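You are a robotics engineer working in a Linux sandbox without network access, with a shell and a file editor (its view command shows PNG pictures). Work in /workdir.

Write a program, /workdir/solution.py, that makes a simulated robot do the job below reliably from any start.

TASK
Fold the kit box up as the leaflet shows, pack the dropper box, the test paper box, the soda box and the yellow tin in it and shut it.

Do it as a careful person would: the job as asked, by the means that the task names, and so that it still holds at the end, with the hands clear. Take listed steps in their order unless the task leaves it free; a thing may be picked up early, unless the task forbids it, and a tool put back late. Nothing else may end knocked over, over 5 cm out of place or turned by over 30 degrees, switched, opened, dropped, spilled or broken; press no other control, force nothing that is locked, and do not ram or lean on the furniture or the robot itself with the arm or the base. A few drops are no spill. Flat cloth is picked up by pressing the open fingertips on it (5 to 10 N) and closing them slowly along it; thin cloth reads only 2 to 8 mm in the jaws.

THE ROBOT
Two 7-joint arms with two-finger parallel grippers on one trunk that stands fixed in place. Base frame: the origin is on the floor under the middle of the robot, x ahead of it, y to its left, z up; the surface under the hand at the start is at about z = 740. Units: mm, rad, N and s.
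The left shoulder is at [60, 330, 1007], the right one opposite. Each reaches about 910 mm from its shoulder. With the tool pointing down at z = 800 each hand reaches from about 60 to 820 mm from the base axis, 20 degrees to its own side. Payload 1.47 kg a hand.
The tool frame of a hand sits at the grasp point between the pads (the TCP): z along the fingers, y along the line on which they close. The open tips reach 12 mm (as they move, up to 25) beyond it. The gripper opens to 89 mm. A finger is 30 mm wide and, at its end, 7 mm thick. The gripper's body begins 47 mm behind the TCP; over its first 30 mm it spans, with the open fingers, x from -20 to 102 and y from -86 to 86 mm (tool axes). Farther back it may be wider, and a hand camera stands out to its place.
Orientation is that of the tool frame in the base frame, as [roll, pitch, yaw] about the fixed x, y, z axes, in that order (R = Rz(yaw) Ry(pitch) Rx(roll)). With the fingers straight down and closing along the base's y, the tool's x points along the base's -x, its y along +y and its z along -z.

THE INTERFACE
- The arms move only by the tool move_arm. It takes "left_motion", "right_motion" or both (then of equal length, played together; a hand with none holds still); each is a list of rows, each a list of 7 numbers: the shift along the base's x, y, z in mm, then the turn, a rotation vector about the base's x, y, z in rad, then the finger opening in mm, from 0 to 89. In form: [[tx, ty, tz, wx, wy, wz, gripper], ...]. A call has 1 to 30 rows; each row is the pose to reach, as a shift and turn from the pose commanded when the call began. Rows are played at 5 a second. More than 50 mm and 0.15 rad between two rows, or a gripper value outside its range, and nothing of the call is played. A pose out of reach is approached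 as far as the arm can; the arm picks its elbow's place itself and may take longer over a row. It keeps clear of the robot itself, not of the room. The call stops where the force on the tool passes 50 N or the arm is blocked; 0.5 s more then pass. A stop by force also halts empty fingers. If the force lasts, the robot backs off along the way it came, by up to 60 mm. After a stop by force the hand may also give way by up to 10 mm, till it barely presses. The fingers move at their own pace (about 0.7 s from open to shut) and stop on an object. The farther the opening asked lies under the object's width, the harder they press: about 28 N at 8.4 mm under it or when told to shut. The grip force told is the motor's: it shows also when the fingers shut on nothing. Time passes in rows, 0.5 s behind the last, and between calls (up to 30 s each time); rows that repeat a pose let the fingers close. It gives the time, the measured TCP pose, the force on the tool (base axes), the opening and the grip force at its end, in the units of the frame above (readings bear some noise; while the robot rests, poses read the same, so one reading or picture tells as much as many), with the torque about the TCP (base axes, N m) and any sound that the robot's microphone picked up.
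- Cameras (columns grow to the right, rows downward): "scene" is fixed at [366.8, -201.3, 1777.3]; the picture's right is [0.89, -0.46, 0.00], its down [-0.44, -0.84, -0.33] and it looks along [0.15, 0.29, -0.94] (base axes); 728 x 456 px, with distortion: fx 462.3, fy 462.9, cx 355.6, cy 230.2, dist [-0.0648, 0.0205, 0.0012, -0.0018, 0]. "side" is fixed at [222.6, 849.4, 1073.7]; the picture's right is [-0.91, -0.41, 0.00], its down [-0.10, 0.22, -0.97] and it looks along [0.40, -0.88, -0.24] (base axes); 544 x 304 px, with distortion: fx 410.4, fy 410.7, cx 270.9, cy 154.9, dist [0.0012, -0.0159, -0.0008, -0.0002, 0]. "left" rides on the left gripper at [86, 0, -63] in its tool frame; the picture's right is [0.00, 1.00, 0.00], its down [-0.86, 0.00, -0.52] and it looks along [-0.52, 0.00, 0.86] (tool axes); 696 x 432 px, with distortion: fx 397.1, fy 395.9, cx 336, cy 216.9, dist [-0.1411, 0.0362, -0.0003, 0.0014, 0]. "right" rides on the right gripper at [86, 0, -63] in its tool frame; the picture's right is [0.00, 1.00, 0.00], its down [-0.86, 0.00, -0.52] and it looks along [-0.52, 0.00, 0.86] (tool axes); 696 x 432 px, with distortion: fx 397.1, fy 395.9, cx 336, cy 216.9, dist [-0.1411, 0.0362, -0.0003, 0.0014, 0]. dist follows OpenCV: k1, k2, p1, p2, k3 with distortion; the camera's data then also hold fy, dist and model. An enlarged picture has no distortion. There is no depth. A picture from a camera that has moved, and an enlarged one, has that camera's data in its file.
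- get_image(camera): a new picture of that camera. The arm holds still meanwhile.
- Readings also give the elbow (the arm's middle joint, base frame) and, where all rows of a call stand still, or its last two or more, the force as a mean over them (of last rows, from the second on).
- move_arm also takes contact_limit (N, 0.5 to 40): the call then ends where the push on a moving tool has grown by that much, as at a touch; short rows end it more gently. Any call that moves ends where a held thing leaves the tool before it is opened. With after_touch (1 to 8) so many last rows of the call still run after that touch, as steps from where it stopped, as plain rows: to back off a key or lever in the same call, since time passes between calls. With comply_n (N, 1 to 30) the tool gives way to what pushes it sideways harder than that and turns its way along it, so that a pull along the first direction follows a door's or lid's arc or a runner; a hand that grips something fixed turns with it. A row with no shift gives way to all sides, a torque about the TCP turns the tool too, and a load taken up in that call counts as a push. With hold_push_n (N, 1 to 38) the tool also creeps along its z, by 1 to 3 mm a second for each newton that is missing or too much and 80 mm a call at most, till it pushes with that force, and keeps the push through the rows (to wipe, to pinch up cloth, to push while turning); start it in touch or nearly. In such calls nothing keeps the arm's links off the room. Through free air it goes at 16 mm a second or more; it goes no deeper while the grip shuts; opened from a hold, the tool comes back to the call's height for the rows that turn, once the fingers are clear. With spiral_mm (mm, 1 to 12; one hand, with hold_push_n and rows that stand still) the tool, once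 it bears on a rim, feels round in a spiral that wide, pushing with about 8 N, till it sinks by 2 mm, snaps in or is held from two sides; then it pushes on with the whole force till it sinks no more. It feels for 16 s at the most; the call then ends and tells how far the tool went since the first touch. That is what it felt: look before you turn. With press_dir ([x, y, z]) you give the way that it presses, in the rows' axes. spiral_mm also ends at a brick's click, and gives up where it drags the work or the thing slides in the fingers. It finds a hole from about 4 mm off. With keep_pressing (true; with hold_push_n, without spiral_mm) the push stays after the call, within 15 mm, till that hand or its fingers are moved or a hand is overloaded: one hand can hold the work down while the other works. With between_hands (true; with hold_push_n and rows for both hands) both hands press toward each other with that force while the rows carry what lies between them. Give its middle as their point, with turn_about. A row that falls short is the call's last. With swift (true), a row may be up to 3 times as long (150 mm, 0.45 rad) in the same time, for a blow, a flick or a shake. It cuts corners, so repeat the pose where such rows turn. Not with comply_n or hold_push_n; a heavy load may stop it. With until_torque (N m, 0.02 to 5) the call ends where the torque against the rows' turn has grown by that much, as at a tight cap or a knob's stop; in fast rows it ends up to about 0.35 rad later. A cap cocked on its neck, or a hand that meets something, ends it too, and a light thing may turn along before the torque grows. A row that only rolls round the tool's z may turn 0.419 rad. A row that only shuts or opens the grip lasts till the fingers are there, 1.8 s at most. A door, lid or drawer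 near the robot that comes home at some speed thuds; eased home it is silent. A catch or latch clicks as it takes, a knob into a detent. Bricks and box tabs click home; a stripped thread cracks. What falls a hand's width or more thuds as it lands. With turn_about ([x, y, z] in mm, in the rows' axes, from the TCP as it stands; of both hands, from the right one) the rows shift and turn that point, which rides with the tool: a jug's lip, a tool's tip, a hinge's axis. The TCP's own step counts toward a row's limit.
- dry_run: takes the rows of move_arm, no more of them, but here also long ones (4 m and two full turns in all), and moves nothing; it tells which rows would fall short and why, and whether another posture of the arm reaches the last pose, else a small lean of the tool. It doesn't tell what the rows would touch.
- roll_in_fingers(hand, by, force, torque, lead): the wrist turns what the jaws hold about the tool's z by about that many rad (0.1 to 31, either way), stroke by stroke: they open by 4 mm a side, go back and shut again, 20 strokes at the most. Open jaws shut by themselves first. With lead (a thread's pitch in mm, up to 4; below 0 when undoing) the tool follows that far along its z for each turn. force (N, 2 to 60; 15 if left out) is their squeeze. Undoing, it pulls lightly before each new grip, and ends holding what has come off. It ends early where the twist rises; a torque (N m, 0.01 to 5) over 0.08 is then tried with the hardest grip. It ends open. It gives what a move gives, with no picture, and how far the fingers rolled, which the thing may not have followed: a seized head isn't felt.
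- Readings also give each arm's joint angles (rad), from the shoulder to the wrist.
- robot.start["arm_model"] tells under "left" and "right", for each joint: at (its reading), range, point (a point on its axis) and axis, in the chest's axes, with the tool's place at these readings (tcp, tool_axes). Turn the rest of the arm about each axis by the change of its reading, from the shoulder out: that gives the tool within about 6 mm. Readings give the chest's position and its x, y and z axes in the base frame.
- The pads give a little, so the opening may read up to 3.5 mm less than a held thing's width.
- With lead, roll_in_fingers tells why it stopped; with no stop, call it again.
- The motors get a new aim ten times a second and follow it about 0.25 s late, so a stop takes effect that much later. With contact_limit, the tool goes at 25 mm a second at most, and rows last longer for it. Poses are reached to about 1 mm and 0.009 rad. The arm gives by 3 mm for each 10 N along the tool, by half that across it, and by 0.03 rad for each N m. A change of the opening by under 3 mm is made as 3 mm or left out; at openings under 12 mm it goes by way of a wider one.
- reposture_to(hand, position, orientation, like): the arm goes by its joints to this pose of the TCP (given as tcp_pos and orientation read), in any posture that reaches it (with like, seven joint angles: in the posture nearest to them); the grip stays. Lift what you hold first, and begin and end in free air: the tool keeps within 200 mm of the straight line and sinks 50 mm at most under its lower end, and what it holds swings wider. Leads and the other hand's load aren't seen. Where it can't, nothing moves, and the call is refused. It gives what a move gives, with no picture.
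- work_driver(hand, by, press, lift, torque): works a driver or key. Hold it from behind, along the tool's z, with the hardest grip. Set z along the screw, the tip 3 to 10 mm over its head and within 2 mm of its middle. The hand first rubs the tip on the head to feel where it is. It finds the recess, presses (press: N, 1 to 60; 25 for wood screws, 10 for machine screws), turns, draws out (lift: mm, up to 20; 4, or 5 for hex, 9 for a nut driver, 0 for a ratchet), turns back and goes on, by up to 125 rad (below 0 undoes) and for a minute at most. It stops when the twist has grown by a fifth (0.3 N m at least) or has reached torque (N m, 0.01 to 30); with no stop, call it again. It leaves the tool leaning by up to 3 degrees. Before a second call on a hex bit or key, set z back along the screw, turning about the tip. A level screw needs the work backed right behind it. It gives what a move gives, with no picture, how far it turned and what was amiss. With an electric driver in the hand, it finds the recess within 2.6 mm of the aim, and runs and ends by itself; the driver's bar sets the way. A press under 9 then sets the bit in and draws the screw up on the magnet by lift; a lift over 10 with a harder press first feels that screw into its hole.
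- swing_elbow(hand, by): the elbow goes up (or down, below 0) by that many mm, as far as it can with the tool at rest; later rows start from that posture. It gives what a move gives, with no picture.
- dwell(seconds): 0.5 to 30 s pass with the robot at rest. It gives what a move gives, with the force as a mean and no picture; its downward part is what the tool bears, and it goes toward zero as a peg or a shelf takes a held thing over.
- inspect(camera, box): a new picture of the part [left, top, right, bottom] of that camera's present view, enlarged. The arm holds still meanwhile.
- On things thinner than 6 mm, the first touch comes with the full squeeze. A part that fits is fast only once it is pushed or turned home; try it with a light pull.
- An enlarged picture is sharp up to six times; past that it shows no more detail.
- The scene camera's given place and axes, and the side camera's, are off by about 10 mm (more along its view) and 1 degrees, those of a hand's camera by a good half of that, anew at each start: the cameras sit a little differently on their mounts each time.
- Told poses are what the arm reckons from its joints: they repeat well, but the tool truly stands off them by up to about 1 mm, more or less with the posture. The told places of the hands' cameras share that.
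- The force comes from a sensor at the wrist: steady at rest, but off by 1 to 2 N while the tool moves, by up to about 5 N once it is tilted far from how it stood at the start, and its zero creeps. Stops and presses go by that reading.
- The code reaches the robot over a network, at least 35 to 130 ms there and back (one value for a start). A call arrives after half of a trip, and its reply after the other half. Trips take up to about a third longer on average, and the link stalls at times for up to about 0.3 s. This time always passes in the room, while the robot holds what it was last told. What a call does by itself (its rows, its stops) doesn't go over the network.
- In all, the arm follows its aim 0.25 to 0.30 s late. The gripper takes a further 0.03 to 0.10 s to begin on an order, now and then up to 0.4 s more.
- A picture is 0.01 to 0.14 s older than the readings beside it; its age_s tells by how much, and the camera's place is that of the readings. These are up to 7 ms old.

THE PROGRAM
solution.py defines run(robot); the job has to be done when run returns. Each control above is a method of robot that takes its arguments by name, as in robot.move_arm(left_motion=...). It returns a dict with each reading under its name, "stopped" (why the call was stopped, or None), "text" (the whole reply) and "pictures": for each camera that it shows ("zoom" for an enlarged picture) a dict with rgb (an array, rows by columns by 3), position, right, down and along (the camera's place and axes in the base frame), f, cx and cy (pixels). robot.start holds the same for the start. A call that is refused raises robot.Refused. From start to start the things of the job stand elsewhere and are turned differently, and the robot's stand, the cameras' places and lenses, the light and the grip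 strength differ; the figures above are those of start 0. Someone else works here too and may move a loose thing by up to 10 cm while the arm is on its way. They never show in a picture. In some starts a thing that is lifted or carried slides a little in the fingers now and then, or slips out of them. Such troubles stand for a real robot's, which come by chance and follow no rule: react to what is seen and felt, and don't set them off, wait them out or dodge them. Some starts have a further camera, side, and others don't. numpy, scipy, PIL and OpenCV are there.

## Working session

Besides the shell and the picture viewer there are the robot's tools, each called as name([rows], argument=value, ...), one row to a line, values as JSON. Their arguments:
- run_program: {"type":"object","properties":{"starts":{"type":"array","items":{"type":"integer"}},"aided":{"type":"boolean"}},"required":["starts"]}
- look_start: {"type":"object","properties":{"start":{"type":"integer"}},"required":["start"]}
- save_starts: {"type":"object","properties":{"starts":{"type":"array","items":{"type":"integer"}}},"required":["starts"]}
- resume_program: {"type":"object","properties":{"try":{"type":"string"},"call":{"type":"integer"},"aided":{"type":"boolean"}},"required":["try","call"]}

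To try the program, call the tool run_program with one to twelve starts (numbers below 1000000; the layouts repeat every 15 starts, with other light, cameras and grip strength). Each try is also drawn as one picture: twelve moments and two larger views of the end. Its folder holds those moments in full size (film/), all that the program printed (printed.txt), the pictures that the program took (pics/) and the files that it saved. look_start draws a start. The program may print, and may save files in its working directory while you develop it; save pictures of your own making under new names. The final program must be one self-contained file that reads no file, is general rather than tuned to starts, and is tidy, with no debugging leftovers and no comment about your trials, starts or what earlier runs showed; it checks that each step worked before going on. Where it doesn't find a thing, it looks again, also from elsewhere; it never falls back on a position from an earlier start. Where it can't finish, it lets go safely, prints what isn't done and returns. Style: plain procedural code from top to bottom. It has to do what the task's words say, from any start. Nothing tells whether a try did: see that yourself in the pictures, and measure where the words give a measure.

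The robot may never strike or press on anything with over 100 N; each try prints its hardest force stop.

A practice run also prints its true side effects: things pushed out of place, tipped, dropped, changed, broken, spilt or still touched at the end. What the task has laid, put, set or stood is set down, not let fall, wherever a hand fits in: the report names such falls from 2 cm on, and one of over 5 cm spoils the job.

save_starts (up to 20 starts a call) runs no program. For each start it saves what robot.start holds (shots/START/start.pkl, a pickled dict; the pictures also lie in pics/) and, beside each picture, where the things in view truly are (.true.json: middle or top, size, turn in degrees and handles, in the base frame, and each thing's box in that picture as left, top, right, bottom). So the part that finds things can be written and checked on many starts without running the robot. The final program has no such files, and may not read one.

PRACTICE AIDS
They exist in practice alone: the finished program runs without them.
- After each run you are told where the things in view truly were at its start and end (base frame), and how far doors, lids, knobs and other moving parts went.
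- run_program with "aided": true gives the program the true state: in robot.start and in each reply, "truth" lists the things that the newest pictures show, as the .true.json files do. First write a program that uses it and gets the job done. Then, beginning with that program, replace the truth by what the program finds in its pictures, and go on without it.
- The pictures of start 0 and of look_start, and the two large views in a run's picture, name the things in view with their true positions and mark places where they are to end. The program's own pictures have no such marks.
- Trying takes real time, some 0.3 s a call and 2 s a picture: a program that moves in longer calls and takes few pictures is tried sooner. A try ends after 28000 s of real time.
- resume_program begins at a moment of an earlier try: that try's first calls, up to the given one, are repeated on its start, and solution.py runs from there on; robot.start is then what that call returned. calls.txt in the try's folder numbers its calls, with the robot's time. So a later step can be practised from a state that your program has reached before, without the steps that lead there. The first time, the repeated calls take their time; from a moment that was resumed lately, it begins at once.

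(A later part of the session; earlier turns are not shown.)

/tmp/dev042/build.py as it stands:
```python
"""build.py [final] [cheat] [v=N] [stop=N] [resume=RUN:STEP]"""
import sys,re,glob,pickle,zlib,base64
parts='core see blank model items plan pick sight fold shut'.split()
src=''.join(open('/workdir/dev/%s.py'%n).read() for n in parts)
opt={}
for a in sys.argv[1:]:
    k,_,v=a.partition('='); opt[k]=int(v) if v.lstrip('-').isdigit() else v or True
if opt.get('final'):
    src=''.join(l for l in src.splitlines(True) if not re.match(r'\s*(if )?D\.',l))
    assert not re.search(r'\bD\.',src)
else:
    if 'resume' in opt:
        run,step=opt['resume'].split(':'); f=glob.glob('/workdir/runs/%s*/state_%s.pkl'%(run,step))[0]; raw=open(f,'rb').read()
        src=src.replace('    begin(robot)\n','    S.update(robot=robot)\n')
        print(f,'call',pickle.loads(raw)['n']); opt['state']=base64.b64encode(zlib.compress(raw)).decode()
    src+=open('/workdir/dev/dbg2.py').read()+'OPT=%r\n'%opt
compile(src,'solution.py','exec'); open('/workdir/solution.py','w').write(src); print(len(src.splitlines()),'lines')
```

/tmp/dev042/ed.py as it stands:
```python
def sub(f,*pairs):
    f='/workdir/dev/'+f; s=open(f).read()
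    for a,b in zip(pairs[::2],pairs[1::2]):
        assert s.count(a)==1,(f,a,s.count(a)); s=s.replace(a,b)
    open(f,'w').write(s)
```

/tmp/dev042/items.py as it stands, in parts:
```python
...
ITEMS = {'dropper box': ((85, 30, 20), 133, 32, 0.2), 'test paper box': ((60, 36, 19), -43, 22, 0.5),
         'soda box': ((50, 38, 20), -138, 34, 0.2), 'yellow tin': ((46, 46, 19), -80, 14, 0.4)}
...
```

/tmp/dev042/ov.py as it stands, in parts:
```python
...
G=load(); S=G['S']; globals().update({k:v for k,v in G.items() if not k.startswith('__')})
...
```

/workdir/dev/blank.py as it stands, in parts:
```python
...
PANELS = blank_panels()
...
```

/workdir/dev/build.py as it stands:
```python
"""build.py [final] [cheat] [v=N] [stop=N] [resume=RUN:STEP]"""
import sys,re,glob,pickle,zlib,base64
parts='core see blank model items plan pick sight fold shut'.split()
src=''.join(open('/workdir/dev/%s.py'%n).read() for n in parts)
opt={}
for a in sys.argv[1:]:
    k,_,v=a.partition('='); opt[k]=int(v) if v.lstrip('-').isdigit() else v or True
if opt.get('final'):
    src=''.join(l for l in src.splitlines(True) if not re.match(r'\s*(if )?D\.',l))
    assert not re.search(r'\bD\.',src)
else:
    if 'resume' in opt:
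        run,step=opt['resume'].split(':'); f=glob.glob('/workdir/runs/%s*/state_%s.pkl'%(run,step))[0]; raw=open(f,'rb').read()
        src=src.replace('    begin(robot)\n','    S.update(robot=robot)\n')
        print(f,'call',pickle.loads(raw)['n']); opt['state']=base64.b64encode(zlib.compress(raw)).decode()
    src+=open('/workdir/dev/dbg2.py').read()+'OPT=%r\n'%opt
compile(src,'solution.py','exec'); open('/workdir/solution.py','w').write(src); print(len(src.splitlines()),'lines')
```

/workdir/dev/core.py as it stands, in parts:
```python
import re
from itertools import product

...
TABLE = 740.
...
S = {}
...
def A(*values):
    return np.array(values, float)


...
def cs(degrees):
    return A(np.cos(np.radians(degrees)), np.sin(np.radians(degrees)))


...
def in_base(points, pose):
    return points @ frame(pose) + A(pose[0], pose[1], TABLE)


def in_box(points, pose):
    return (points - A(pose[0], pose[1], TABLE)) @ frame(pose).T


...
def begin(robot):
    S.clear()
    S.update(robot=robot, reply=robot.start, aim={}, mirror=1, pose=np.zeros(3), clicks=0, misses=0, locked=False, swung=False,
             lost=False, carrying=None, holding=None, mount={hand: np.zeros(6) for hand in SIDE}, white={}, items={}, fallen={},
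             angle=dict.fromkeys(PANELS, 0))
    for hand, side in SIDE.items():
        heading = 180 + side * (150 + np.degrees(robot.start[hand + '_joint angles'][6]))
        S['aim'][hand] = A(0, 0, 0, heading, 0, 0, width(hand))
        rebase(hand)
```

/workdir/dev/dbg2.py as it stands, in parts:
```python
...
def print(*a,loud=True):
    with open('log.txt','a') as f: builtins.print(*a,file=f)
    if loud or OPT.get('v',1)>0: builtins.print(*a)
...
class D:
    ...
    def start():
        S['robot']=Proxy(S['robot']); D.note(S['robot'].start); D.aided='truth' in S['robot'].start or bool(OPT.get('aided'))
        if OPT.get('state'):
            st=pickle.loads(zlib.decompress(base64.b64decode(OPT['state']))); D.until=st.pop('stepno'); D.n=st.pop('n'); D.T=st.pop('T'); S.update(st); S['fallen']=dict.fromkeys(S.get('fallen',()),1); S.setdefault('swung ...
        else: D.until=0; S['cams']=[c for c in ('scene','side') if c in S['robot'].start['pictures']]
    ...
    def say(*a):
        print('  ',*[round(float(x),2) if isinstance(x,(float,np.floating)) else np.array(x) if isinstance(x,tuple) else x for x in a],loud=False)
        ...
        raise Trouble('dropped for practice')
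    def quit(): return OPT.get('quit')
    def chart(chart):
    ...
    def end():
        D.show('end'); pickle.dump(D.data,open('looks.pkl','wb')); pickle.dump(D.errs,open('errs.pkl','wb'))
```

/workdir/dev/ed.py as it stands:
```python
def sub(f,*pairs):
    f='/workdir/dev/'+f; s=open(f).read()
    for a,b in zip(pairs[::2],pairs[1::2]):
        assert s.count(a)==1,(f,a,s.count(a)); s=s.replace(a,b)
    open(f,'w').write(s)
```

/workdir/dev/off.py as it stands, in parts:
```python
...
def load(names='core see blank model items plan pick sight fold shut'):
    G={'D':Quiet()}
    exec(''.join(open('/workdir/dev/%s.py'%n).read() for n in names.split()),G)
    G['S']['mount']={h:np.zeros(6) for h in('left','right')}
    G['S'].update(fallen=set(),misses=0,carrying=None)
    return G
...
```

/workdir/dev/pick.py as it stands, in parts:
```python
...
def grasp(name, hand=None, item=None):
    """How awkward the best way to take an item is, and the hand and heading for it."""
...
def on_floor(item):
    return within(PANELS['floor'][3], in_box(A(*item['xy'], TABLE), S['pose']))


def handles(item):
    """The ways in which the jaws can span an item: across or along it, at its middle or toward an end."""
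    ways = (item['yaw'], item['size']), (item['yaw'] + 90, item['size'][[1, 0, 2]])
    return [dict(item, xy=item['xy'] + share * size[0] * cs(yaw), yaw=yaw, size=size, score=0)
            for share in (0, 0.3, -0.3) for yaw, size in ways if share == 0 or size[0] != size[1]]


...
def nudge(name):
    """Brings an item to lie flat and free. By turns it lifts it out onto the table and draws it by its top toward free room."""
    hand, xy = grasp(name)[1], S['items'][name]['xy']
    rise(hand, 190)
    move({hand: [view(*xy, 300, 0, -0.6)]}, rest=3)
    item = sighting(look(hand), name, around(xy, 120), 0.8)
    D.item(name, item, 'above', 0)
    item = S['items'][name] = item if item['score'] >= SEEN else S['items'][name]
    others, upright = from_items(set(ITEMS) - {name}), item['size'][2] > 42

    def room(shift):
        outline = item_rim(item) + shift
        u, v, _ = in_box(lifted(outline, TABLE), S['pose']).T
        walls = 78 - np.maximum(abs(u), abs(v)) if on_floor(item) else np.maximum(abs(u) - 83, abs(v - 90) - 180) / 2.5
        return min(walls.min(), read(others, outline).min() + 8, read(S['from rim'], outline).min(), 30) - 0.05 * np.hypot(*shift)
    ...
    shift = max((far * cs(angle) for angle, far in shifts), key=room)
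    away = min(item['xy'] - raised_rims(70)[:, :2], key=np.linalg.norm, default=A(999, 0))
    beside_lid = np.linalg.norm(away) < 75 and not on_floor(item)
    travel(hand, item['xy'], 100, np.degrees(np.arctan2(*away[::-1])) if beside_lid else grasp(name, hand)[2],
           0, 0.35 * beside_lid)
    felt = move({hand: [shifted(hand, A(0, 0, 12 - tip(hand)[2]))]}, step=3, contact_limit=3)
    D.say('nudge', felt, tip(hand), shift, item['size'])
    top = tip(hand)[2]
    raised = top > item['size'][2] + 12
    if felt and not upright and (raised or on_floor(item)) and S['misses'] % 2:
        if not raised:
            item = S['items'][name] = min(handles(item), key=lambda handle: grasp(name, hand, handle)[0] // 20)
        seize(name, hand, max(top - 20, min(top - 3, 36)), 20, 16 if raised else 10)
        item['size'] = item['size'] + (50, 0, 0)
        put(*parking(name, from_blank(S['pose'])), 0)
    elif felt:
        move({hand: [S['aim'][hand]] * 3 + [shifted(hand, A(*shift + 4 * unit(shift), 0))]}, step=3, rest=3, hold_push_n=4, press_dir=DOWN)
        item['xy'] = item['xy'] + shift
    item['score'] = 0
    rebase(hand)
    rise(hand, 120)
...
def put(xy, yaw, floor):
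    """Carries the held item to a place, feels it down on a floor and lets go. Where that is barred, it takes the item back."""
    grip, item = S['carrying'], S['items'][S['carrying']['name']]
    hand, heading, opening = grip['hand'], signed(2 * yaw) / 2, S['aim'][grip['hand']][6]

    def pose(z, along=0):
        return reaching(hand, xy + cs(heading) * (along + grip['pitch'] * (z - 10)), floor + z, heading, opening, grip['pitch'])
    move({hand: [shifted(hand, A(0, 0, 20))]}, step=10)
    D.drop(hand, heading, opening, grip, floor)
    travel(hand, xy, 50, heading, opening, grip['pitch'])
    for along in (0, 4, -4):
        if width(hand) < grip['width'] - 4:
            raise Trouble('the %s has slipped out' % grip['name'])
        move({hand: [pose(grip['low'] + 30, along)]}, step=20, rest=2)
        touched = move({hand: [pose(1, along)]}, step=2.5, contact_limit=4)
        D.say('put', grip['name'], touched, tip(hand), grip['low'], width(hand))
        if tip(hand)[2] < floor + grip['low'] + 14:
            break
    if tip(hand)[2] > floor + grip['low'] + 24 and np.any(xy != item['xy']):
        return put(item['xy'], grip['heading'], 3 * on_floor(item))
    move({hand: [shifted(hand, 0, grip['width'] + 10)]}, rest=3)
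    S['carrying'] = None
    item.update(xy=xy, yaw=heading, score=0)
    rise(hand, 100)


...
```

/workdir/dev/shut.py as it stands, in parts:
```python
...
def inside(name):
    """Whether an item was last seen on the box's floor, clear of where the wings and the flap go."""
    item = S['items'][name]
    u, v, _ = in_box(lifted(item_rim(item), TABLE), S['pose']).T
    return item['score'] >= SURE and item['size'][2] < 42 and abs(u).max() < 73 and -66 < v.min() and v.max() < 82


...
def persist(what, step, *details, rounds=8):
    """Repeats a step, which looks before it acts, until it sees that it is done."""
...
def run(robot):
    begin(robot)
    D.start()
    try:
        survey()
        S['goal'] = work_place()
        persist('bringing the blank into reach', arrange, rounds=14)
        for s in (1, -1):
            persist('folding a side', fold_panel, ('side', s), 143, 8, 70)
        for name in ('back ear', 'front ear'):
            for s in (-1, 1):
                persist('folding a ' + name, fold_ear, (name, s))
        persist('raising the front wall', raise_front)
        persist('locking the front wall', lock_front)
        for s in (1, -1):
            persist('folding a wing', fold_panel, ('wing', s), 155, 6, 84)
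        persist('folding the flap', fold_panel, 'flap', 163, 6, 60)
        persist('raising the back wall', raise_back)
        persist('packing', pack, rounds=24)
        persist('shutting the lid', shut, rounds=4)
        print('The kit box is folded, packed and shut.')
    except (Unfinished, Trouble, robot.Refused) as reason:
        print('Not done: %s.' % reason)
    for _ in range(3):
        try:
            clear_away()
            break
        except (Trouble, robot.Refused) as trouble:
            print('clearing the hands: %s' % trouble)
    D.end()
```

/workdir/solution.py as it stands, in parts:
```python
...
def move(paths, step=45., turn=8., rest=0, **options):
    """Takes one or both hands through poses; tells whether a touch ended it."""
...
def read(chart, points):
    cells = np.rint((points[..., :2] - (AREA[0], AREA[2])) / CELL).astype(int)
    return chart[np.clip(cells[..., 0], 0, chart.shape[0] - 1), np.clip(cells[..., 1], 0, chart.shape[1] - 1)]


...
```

```bash
cd /workdir/dev; cat plan.py; cat th.py
```

```text
# Taking stock

def view(x, y, height, heading, lean):
    """The pose with the hand's camera at a place."""
    q = A(x, y, TABLE + height, heading, *cs(heading) * lean, 89)
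    q[:3] -= axes(q) @ A(86, 0, -63)
    return q


VIEWS = ((590, 190, 520, 0, -0.6), (570, 300, 380, 90, 0), (560, 330, 470, 30, -0.6), (640, 230, 340, 60, -0.6))


def overview(x, y, height, heading, lean):
    for hand in SIDE:
        rise(hand, 250)
    move({hand: [view(x, y * side, height, heading * side, lean)] for hand, side in SIDE.items()}, rest=3)
    return [look(hand) for hand in SIDE]


def spot_items(pictures, names, enough=SURE):
    """Notes the best sighting of each item in the present views, enlarging them while an item is unsure."""
    height, breadth = pictures[0]['soft'].shape[:2]
    parts = [A(i, j, i + 0.44, j + 0.44) * (breadth, height, breadth, height) for j in (0.28, 0, 0.56) for i in (0, 0.28, 0.56)]
    for part in [None] + parts:
        for picture in pictures:
            unsure = [name for name in names if S['items'].get(name, {'score': 0})['score'] < enough]
            if unsure and part is not None:
                picture = look(picture['hand'], part)
            for name in unsure:
                S['items'][name] = best_of([sighting(picture, name, AREA, 1.2), S['items'].get(name, {'score': 0})])
    return all(S['items'][name]['score'] >= enough for name in names)


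def search(name):
    S['items'].pop(name, None)
    for place in VIEWS:
        if spot_items(overview(*place), [name], 0.75):
            return
    if S['items'][name]['score'] < SEEN:
        raise Unfinished("the %s can't be seen" % name)


def survey():
    """Finds the blank and the items, learns how the cameras sit and charts the table."""
    if D.skip('survey', ()): return
    pictures = [prepare(S['robot'].start['pictures'][hand], hand) for hand in SIDE if hand in S['robot'].start['pictures']]
    for k, place in enumerate(VIEWS):
        pictures += overview(*place)
        if k == 0:
            for picture in pictures[-2:]:
                learn_white(picture)
        chart = wood_map(pictures[-2 * k - 2:])
        score, pose = rough_blank(chart)
        S['mirror'] = 1 if cs(pose[2])[0] > 0 else -1
        agree, S['pose'] = calibrate(pictures, pose) if score > 0.25 else (0, pose)
        D.say('survey', k, score, agree, S['mount']['left'], S['mount']['right'])
        if spot_items(pictures[-2:], ITEMS) and k > 0 and agree > 0.8:
            break
    if agree <= 0.8:
        raise Unfinished("the kit box can't be seen")
    for name, item in S['items'].items():
        if item['score'] < SEEN:
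            raise Unfinished("the %s can't be seen" % name)
    S['F'], S['L'] = ('right', 'left')[::S['mirror']]
    chart_table(wood_map(pictures[-2 * k - 2:]))


def take_stock():
    """Looks again where the flat blank and the items lie."""
    for place in VIEWS:
        pictures = overview(*place)
        for name in ITEMS:
            item = best_of([sighting(picture, name, AREA, 1.2) for picture in pictures])
            S['items'][name] = item if item['score'] >= SURE else S['items'][name]
        count, pose = fit_pose(pictures, rough_blank(wood_map(pictures))[1], PANELS, (14, 9, 5, 3))
        D.say('stock', count, pose, D.truth())
        if count > 200:
            S['pose'] = pose
            return
    raise Unfinished("the kit box can't be seen")


def distances(mask):
    """How far each cell of the chart lies from the mask; below zero inside it."""
    away, into = (cv2.distanceTransform(np.uint8(m), cv2.DIST_L2, 5) for m in (~mask, mask))
    return np.minimum(away, 999) * CELL - np.minimum(into, 999) * CELL


def read(chart, points):
    cells = np.rint((points[..., :2] - (AREA[0], AREA[2])) / CELL).astype(int)
    return chart[np.clip(cells[..., 0], 0, chart.shape[0] - 1), np.clip(cells[..., 1], 0, chart.shape[1] - 1)]


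def from_blank(*poses):
    cells = grid(AREA, CELL, 0)
    return distances(np.any([on_blank(in_box(cells, pose)) for pose in poses], 0))


def item_rim(item):
    return rim(footprint(item['size'], item['yaw']), 10)[0] + item['xy']


def from_items(names):
    cells = grid(AREA, CELL, 0)
    items = [S['items'][name] for name in names]
    return distances(np.any([within(footprint(item['size'], item['yaw']) + item['xy'], cells) for item in items], 0))


def chart_table(chart):
    """Notes the table's near edge, and the distances from its rim and from what stands on it or beside it."""
    cells = grid(AREA, CELL, 0)
    ours = (from_blank(S['pose']) < 10) | (from_items(ITEMS) < 25)
    wood = cv2.morphologyEx(np.uint8(chart < -0.5), cv2.MORPH_OPEN, np.ones((5, 5), np.uint8))
    labels = cv2.connectedComponents(wood | ours)[1] * wood
    wood = labels == np.bincount(labels.ravel())[1:].argmax() + 1
    top = within(hull(cells[wood][:, :2]), cells)
    S['edge'] = np.median([cells[top[:, j], j, 0].min() for j in np.flatnonzero(wood.any(0))]) - CELL / 2
    other = cv2.morphologyEx(np.uint8((chart > 0) & ~ours), cv2.MORPH_OPEN, np.ones((5, 5), np.uint8)) > 0
    other = (other | ~top) & (cells[..., 0] > S['edge'] + 12)
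    S['from other'], S['from rim'] = distances(other), distances(other | ~top)
    D.chart(chart)


def shoulder(hand):
    return A(60, 330 * SIDE[hand])


def work_place():
    """A pose for the blank in reach of both hands, with its near side and wing just over the table's edge."""
    yaw = S['pose'][2] + signed(90 - 90 * S['mirror'] - S['pose'][2])
    outline = lifted(np.vstack([points for points, _ in RIMS.values()]), 0.)
    best = (np.inf,)
    for aside in range(-64, 65, 8):
        pose = A(np.clip(590, S['edge'] + 78, S['edge'] + 92), (aside - 73) * S['mirror'], yaw)
        path = np.vstack([in_base(outline, p) for p in np.linspace(S['pose'], pose, 5)])[:, :2]
        stretch = max(np.linalg.norm(in_base(A(u, v, 0), pose)[:2] - shoulder(S[role]))
                      for role, u, v in (('F', 132, -35), ('L', 128, 176), ('F', 0, 130), ('L', 0, 0)))
        crowd = 55 - read(S['from other'], in_base(outline, pose)).min()
        blocking = sum(np.linalg.norm(item_rim(item)[:, None] - path, axis=2).min() < CLEAR for item in S['items'].values())
        best = min(best, (20 * max(stretch - 690, 0) + 4 * max(crowd, 0) + 50 * blocking + 0.6 * abs(aside), *pose))
    return A(*best[1:])
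from ov2 import *
import pickle
for run,name,uv,yaw,size in (('044_start35','test paper box',(-5.4,-47.9),332,(60,36,19)),('044_start37','dropper box',(-16.3,-58.4),0,(85,20,30)),('044_start48','test paper box',(58.8,-35.5),274,(60,19,36)),('044_start49','yellow tin',(55,-3),0,(46,46,19))):
    st=pickle.load(open('/workdir/runs/%s/state_15.pkl'%run,'rb')); S.update(st); S['fallen']={name:1}
    item=S['items'][name]=dict(xy=in_base(A(*uv,0),S['pose'])[:2],yaw=yaw,size=A(*size),score=0.9)
    print(run,[ (in_box(A(*h['xy'],740),S['pose'])[:2].round().tolist(),int(h['size'][1]),round(G['grasp'](name,None,h)[0]),int(G['grasp'](name,None,h)[2])) for h in G['handles'](item)])
```

```bash
cd /workdir/dev; mkdir -p bak045; cp core.py see.py blank.py model.py items.py plan.py pick.py sight.py fold.py shut.py dbg2.py bak045/
python3 - <<'E'
from ed import sub
sub('pick.py',
'''    """The ways in which the jaws can span an item: across or along it, at its middle or toward an end."""
    ways = (item['yaw'], item['size']), (item['yaw'] + 90, item['size'][[1, 0, 2]])
    return [dict(item, xy=item['xy'] + share * size[0] * cs(yaw), yaw=yaw, size=size, score=0)
            for share in (0, 0.3, -0.3) for yaw, size in ways if share == 0 or size[0] != size[1]]
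''',
'''    """The ways in which the jaws can span an item: across or along it, at its middle or off it."""
    ways = (item['yaw'], item['size']), (item['yaw'] + 90, item['size'][[1, 0, 2]])
    return [dict(item, xy=item['xy'] + share * size[0] * cs(yaw) + aside * cs(yaw + 90), yaw=yaw, size=size, score=0)
            for share, aside, (yaw, size) in product((0, 0.3, -0.3), (0, 3, -3), ways)
            if (share == 0 or size[0] != size[1]) and (aside == 0 or size[1] < 70)]
''',
'''    raised = top > item['size'][2] + 12
    if felt and not upright and (raised or on_floor(item)) and S['misses'] % 2:
        if not raised:
            item = S['items'][name] = min(handles(item), key=lambda handle: grasp(name, hand, handle)[0] // 20)
''',
'''    raised, tries = top > item['size'][2] + 12, S['nudges'][name]
    S['nudges'][name] += 1
    if felt and not upright and (raised or on_floor(item)) and tries % 3 < 2:
        if not raised:
            ways = sorted(handles(item), key=lambda handle: grasp(name, hand, handle)[0] // 20)
            item = S['items'][name] = ways[tries % len(ways)]
            D.say('handle', in_box(A(*item['xy'], TABLE), S['pose']), item['size'], grasp(name, hand)[0])
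''')
sub('core.py',"angle=dict.fromkeys(PANELS, 0))","nudges=dict.fromkeys(ITEMS, 0), angle=dict.fromkeys(PANELS, 0))")
sub('shut.py',"-66 < v.min()","-71 < v.min()")
E
python3 build.py aided v=0; cat > th.py <<'E'
from ov2 import *
import pickle,time
for run,name,uv,yaw,size in (('044_start35','test paper box',(-5.4,-54.9),0,(60,36,19)),('044_start37','dropper box',(-16.3,-62.4),0,(85,20,30)),('045_start71','dropper box',(-29,-59),0,(85,20,30)),('044_start48','test paper box',(58.8,-35.5),274,(60,19,36)),('044_start49','yellow tin',(55,-3),0,(46,46,19))):
    st=pickle.load(open('/workdir/runs/%s/state_15.pkl'%run,'rb')); S.update(st); S['fallen']={name:1}
    item=S['items'][name]=dict(xy=in_base(A(*uv,0),S['pose'])[:2],yaw=yaw,size=A(*size),score=0.9)
    t=time.process_time(); ways=sorted(G['handles'](item),key=lambda h:G['grasp'](name,None,h)[0]//20); t=time.process_time()-t
    print(run,'%.1fs'%t,[ (in_box(A(*h['xy'],740),S['pose'])[:2].round().tolist(),int(h['size'][1]),round(G['grasp'](name,None,h)[0])) for h in ways[:6]])
E
timeout 300 python3 -u th.py
```

```text
1688 lines
044_start35 1.1s [([-6.0, -44.0], 60, 18), ([-9.0, -44.0], 60, 18), ([-3.0, -44.0], 60, 18), ([-5.0, -55.0], 60, 461), ([-8.0, -55.0], 60, 461), ([-2.0, -55.0], 60, 460)]
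044_start37 0.4s [([-17.0, -56.0], 85, 504), ([-16.0, -62.0], 85, 552), ([9.0, -57.0], 20, 543), ([-17.0, -59.0], 20, 560), ([9.0, -60.0], 20, 567), ([-42.0, -62.0], 20, 577)]
045_start71 0.4s [([-29.0, -56.0], 20, 523), ([-4.0, -56.0], 20, 523), ([-55.0, -56.0], 20, 524), ([-29.0, -59.0], 20, 547), ([-4.0, -59.0], 20, 547), ([-54.0, -59.0], 20, 548)]
044_start48 0.4s [([59.0, -33.0], 60, 510), ([56.0, -36.0], 19, 513), ([53.0, -33.0], 60, 509), ([54.0, -18.0], 19, 501), ([59.0, -35.0], 19, 537), ([59.0, -35.0], 60, 529)]
044_start49 0.6s [([55.0, -3.0], 46, 15), ([55.0, -3.0], 46, 15), ([55.0, -6.0], 46, 15), ([52.0, -3.0], 46, 13), ([55.0, -0.0], 46, 15), ([58.0, -3.0], 46, 459)]
```

```bash
cd /workdir/dev; cat blank.py model.py
```

```text
# The blank

def blank_panels():
    """Each panel of the flat blank: its parent, a point of its hinge, its way out from there and its outline."""
    both = lambda half: half + [(-u, v) for u, v in half[::-1]]
    panels = {
        'floor': (None, (0, 0), (0, 0), both([(81.5, -86.6), (81.5, 86.5)])),
        'front wall': ('floor', (0, -86.6), (0, -1), both([(82.3, -134.8), (82.3, -86.6)])),
        'wall top': ('front wall', (0, -134.8), (0, -1), both([(78, -141.7), (78, -134.8)])),
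        'inner wall': ('wall top', (0, -141.7), (0, -1), both([(62, -186.5), (74.5, -186.5), (78, -141.7)])),
        'back wall': ('floor', (0, 86.5), (0, 1), both([(81, 86.5), (81, 134.8)])),
        'lid': ('back wall', (0, 134.8), (0, 1), both([(77, 134.8), (77, 297.4)])),
        'flap': ('lid', (0, 297.4), (0, 1), both([(71.4, 297.4), (60, 335.4)]))}
    for s in (1, -1):
        for name, parent, hinge, d, outline in (
                ('side', 'floor', (81.5, 0), (1, 0), [(81.5, -83), (128, -83), (128, 83), (81.5, 83)]),
                ('front ear', ('side', s), (105, -83), (0, -1), [(84, -142), (115.5, -142), (126, -123), (126, -83), (84, -83)]),
                ('back ear', ('side', s), (105, 83), (0, 1), [(84.3, 83), (126.3, 83), (126.3, 117), (116, 136), (84.3, 136)]),
                ('wing', 'lid', (77, 216), (1, 0), [(77, 140.5), (84, 142.5), (91, 147), (101, 157.5), (108, 169.5),
                                                    (115.5, 184.5), (115.5, 274), (77, 289.5)])):
            panels[name, s] = (parent, A(*hinge) * (s, 1), A(*d) * (s, 1), (A(*outline) * (s, 1))[::s])
    return {name: (parent, A(*hinge, 1.5), A(*d, 0), A(*outline)) for name, (parent, hinge, d, outline) in panels.items()}


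PANELS = blank_panels()


def within(outline, points, margin=0):
    """Which points lie in a convex outline that runs anticlockwise."""
    outward = (outline[np.arange(len(outline)) - 1] - outline)[:, ::-1] * (-1, 1)
    return (points[..., :2] @ outward.T <= (outline * outward).sum(1) + margin * np.hypot(*outward.T)).all(-1)


def on_blank(points):
    return np.any([within(panel[3], points) for panel in PANELS.values()], 0)


def rim(outline, spacing=4.):
    """Points along an outline and the outward normals there."""
    points, normals = [], []
    for a, b in zip(outline, np.roll(outline, -1, 0)):
        n = max(int(np.linalg.norm(b - a) / spacing), 1)
        points += [a + (b - a) * (k + 0.5) / n for k in range(n)]
        normals += [unit([b[1] - a[1], a[0] - b[0]])] * n
    return A(*points), A(*normals)


def free_rim(name):
    points, normals = rim(PANELS[name][3])
    free = ~np.any([on_blank(points + normals * d) for d in (1, 4, 8)], 0)
    return points[free], normals[free]


RIMS = {name: free_rim(name) for name in PANELS}


def rough_blank(chart):
    """The pose at which the blank's outline best parts wood from card."""
    points, normals = (np.vstack(a) for a in zip(*RIMS.values()))
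    half = int(380 / CELL)
    padded = np.pad(chart, half)
    best = (0, 0, 0, 0)
    for yaw in range(0, 360, 3):
        c, s = cs(yaw)
        kernel = np.zeros((2 * half + 1,) * 2, np.float32)
        for d in (-10, -5, 5, 10):
            cells = np.rint((points + normals * d) @ A((c, s), (-s, c)) / CELL + half).astype(int)
            np.add.at(kernel, tuple(cells.T), -np.sign(d))
        score = cv2.matchTemplate(padded, kernel, cv2.TM_CCORR) / (4 * len(points))
        i, j = np.unravel_index(score.argmax(), score.shape)
        best = max(best, (score[i, j], AREA[0] + i * CELL, AREA[2] + j * CELL, yaw))
    return best[0], A(*best[1:])


def from_tool(picture, points):
    return points @ axes(picture['tool']).T + picture['tool'][:3]


def finger_edges(picture):
    """The outlines of the open fingers in the base frame: points, normals into the fingers, tangents."""
    rows = []
    for s in (1, -1):
        for start, end, count, normal in (((14.85, 3, 0), (14.85, 5.5, 0), 5, (-1, 0, 0)),
                                          ((11, -1, 0.45), (-10, -1, 0.45), 8, (0, 1, 0)),
                                          ((-14.3, -1, -5), (-14.3, -1, -20), 8, (0, 1, 0)),
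                                          ((14.85, 6.1, -2), (14.85, 6.1, -10), 5, (0, -1, 0))):
            for p in np.linspace(start, end, count) + (0, picture['opening'] / 2, tip_length(picture['opening'])):
                rows.append(A(p, normal, unit(A(*end) - start)) * (1, s, 1))
    points, normals, tangents = from_tool(picture, np.moveaxis(A(*rows), 1, 0))
    return points, normals - from_tool(picture, np.zeros(3)), tangents - from_tool(picture, np.zeros(3))


def blank_edges(picture, names, pose, reach):
    points, normals = (np.vstack([RIMS[name][k] for name in names]) for k in (0, 1))
    points, normals = lifted(points, 3.), lifted(normals, 0.) @ frame(pose)
    ok, found, across = find_edges(picture, in_base(points, pose), normals, np.cross(normals, DOWN), reach)
    return points[ok], found, across


def calibrate(pictures, pose):
    """Fits the blank's pose and the way the hand cameras sit to the blank's rim and to the fingers."""
    spread = np.r_[50, 50, 20, np.tile([5, 5, 12, 0.6, 0.6, 0.6], 2), np.tile([0.2, 0.15, 0.15, 0.1], len(pictures))]
    x = prior = np.r_[pose, np.zeros(12), np.tile([0.4, 0, 0, 0], len(pictures))]

    def misses(x):
        S['mount'] = {'left': x[3:9], 'right': x[9:15]}
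        out = [((project(picture, points) - found) * across).sum(1) for picture, points, found, across in tips]
        for picture, (points, found, across), own in zip(pictures, rims, x[15:].reshape(-1, 4)):
            out.append(((project(picture, in_base(points, x), np.r_[0, 0, 0, own[1:]]) - found) * across).sum(1) + own[0])
        return np.concatenate(out)
    for reach, finger_reach in ((20, 0), (14, 0), (9, 0), (5, 4), (4, 2), (3, 1)):
        rims, tips = [blank_edges(picture, PANELS, x, reach) for picture in pictures], []
        for picture in pictures * (finger_reach > 0):
            points, normals, tangents = finger_edges(picture)
            ok, found, across = find_edges(picture, points, normals, tangents, finger_reach)
            tips.append((picture, points[ok], found, across))
        x, miss = settle(misses, x, prior, spread, 0.3 + 0.15 * reach + 0.5 * finger_reach)
    return np.mean(abs(miss) < 1.2), x[:3]


def fit_pose(pictures, pose, names, reaches):
    """Fits the rims of flat panels; gives the number of edge points that agree, and the pose."""
    def misses(x):
        return np.concatenate([((project(picture, in_base(points, x)) - found) * across).sum(1) + 0.4
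                               for picture, (points, found, across) in zip(pictures, rims)])
    x = pose
    for reach in reaches:
        rims = [blank_edges(picture, names, x, reach) for picture in pictures]
        x, miss = settle(misses, x, pose, A(5, 5, 2), 0.5 + 0.3 * reach)
    return np.sum(abs(miss) < 2.5), x


# The half-folded box in pictures

RANGES = {'front wall': range(0, 96, 4), 'wall top': range(0, 96, 6), 'back wall': range(0, 50, 4), 'lid': range(0, 50, 6)}
LOCKED = dict.fromkeys(['front wall', 'wall top', ('side', 1), ('side', -1), ('front ear', 1), ('front ear', -1)], 89.5)
FACES = {name: rim(panel[3]) for name, panel in PANELS.items()}


def placed(angles):
    """The turn and shift that take each panel from the flat blank to the box. The wall top's two creases count as alike."""
    places = {None: (np.eye(3), np.zeros(3))}
    for name, (parent, hinge, d, _) in PANELS.items():
        turn, shift = places[parent]
        fold = cv2.Rodrigues(A(d[1], -d[0], 0) * np.radians(angles[parent if name == 'inner wall' else name]))[0]
        places[name] = turn @ fold, turn @ (hinge - fold @ hinge) + shift
    return places


def borne_by(names):
    """The named panels and all that hang on them."""
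    names = list(names)
    for name, panel in PANELS.items():
        names += [name] * (panel[0] in names and name not in names)
    return names


def contour(eye, angles, names):
    """The rim points of the named panels' faces that can be seen from an eye, and the rim's way at each."""
    places, parts = placed(angles), []
    for name in names:
        (points, normals), (turn, shift) = FACES[name], places[name]
        facing = np.sign((eye - shift) @ turn[:, 2] - 1.5)
        parts.append((lifted(points, 1.5 + 1.5 * facing) @ turn.T + shift, normals @ turn.T[:2],
                      normals[:, ::-1] * (-facing, facing) @ turn.T[:2], np.full(len(points), list(PANELS).index(name))))
    points, normals, tangents, owner = (np.concatenate(part) for part in zip(*parts))
    clear = np.ones(len(points), bool)
    for k, name in enumerate(PANELS):
        turn, shift = places[name]
        start, ray = (eye - shift) @ turn, (points + 2 * normals - eye) @ turn
        reach = (1.5 - start[2]) / (ray[:, 2] + 1e-9)
        near = clear & (reach > 0) & (reach < 1.04) & (owner != k)
        clear[near] = ~within(PANELS[name][3], start + ray[near] * reach[near, None], 1.5)
    return points[clear], tangents[clear]


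def edge_map(picture, blur):
    """Which way the picture turns toward the card's colour, strong and faint edges alike; nothing on the fingers."""
    colour = tint(picture['soft'])
    card = cv2.GaussianBlur(np.float32(0.3 * np.log(picture['soft'][..., 1] + 12) - colour.real + colour.imag), (0, 0), blur)
    slope = np.dstack(np.gradient(card)[::-1])
    slope /= cv2.dilate(np.linalg.norm(slope, axis=2), np.ones((4 * blur + 1,) * 2))[..., None] + 0.04 / blur
    for s in (1, -1):
        corners = A(*[(x, s * (picture['opening'] / 2 + y), tip_length(picture['opening']) + z) for x in (17, -17)
                      for y, z in ((-2, 2), (8, 2), (14, -27), (-2, -60), (34, -60))])
        cv2.fillConvexPoly(slope, np.int32(hull(project(picture, from_tool(picture, corners)))), 0)
    return slope


def agreement(pictures, blur, poses, angles, names=PANELS):
    """For each of some near poses, how many pixels of the named panels' rims run along edges in the pictures."""
    total = np.zeros(len(poses))
    for picture in pictures:
        if blur not in picture:
            picture[blur] = edge_map(picture, blur)
        points, tangents = contour(in_box(camera(picture)[0], np.mean(poses, 0)), angles, names)
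        if len(points):
            pixels, ahead = (project(picture, A(*[in_base(p, pose) for pose in poses])) for p in (points, points + 4 * tangents))
            found = cv2.remap(picture[blur], np.float32(np.clip(pixels, -9, 9999)), None, cv2.INTER_LINEAR)
            along = np.clip(ahead - pixels, -20, 20) * S['mirror']
            total += (found[..., 0] * along[..., 1] - found[..., 1] * along[..., 0]).sum(1)
    return total


def best_pose(pictures, blur, pose, angles, step, count):
    """The score of the best pose on a grid round a pose, and that pose. Poses near the last known one are preferred."""
    steps = np.stack(np.meshgrid(*[np.arange(-count, count + 1)] * 3), -1).reshape(-1, 3)
    poses = pose + steps * A(step, step, step / 2.5)
    scores = agreement(pictures, blur, poses, angles) - 3 * np.linalg.norm((poses - S['pose']) * (1, 1, 2.5), axis=1)
    return scores.max(), poses[scores.argmax()]


def best_angles(pictures, blur, pose, angles, ranges):
    """The angles with the best of the given values for some panels. Values near the expected ones are preferred."""
    def score(trial):
        change = sum(abs(trial[name] - S['angle'][name]) for name in ranges)
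        return agreement(pictures, blur, [pose], trial, borne_by(ranges))[0] - 0.4 * change
    return max(({**angles, **dict(zip(ranges, values))} for values in product(*ranges.values())), key=score)


def fit_angles(pictures, names, pose, ranges):
    """Seeks the named panels' angles anew, trims those of the other raised panels and then the pose."""
    ranges = {name: [S['angle'][name], *ranges.get(name, range(-8, 130, 2))] for name in names}
    angles = best_angles(pictures, 4 if set(names) & set(RANGES) else 2, pose, S['angle'], ranges) if names else S['angle']
    loose = [name for name in PANELS if angles[name] > 10 and name not in names and not (S['locked'] and name in LOCKED)]
    for blur, trimmed in ((2, [*names, *loose]), (1, names), (1, names)):
        for name in trimmed:
            step = blur / (2 if name in ('back wall', 'lid') else 1)
            angles = best_angles(pictures, blur, pose, angles, {name: angles[name] + step * np.arange(-5, 6)})
        score, pose = best_pose(pictures, blur, pose, angles, 0.4 * blur, 2)
    return score, pose, angles


def fit_box(pictures, names, ranges):
    pose = best_pose(pictures, 2, best_pose(pictures, 4, S['pose'], S['angle'], 3, 5)[1], S['angle'], 1, 3)[1]
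    starts = [pose] + [S['pose']] * bool(np.linalg.norm(pose - S['pose']) > 3)
    return max((fit_angles(pictures, names, start, ranges) for start in starts), key=lambda fit: fit[0])
```

```bash
cd /workdir/dev
python3 - <<'E'
from ed import sub
sub('core.py','import re\nfrom itertools','''"""Folds the kit box, packs the four items into it and shuts it.

The blank is slid to the table's near edge. One hand (F) works at the box's front wall, the other (L) at its lid;
mostly one holds the card down while the other folds. All looking is done with the hands' cameras.
"""
import re
from itertools''')
sub('pick.py','"""Brings an item to lie flat and free. By turns it lifts it out onto the table and draws it by its top toward free room."""',
 '"""Brings an item to lie flat and free: lifts it out onto the table, or else draws it by its top toward free room."""')
sub('shut.py','''    D.start()
    try:
''','''    D.start()
    to_do = ['folded', 'packed', 'shut']
    try:
''',
'''        persist('packing', pack, rounds=24)
''','''        to_do.remove('folded')
        persist('packing', pack, rounds=24)
        to_do.remove('packed')
''',
'''    except (Unfinished, Trouble, robot.Refused) as reason:
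        print('Not done: %s.' % reason)
''','''    except Exception as reason:
        D.failed(reason)
        print('The kit box is not %s: %s.' % (', not '.join(to_do), reason))
''')
sub('dbg2.py',"    def quit():","""    def failed(e):
        import traceback
        if not isinstance(e,(Unfinished,Trouble)): print(traceback.format_exc())
    def quit():""","S.setdefault('misses',0);","S.setdefault('misses',0); S.setdefault('nudges',dict.fromkeys(ITEMS,0));")
E
python3 build.py aided v=0; timeout 560 python3 -u km2.py 400 0.6 044_start45 2>&1 | tail -8
python3 build.py final; cat > lint.py <<'E'
import ast
src=open('/workdir/solution.py').read(); t=ast.parse(src)
used={n.id for n in ast.walk(t) if isinstance(n,ast.Name) and isinstance(n.ctx,ast.Load)}
for f in t.body:
    if isinstance(f,ast.FunctionDef):
        if f.name not in used and f.name!='run': print('unused function',f.name)
        st={n.id for n in ast.walk(f) if isinstance(n,ast.Name) and isinstance(n.ctx,ast.Store)}|{a.arg for n in ast.walk(f) if isinstance(n,ast.arguments) for a in n.args}
        ld={n.id for n in ast.walk(f) if isinstance(n,ast.Name) and isinstance(n.ctx,ast.Load)}
        if st-ld-{'_'}: print(f.name,'unused',st-ld-{'_'})
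    if isinstance(f,ast.Assign):
        for n in ast.walk(f):
            if isinstance(n,ast.Name) and isinstance(n.ctx,ast.Store) and n.id not in used: print('unused const',n.id)
print('longest line',max(map(len,src.splitlines())))
E
python3 lint.py
```

```text
1700 lines
044_start45 goal [506.  81. 180.] top {'left': 1.1, 'right': 1.3} margins [1.8 1.  1.9 0.4 2.  1.6 0.4] stalls 0 resets 2 turn 0.144 
1522 lines
put unused {'touched'}
longest line 143
```

```bash
cd /workdir/dev
python3 - <<'E'
from ed import sub
sub('pick.py',"        touched = move({hand: [pose(1, along)]}","        move({hand: [pose(1, along)]}","D.say('put', grip['name'], touched, tip","D.say('put', grip['name'], tip")
E
python3 build.py final; python3 lint.py; cp ../solution.py final046.py
```

```text
1522 lines
longest line 143
```

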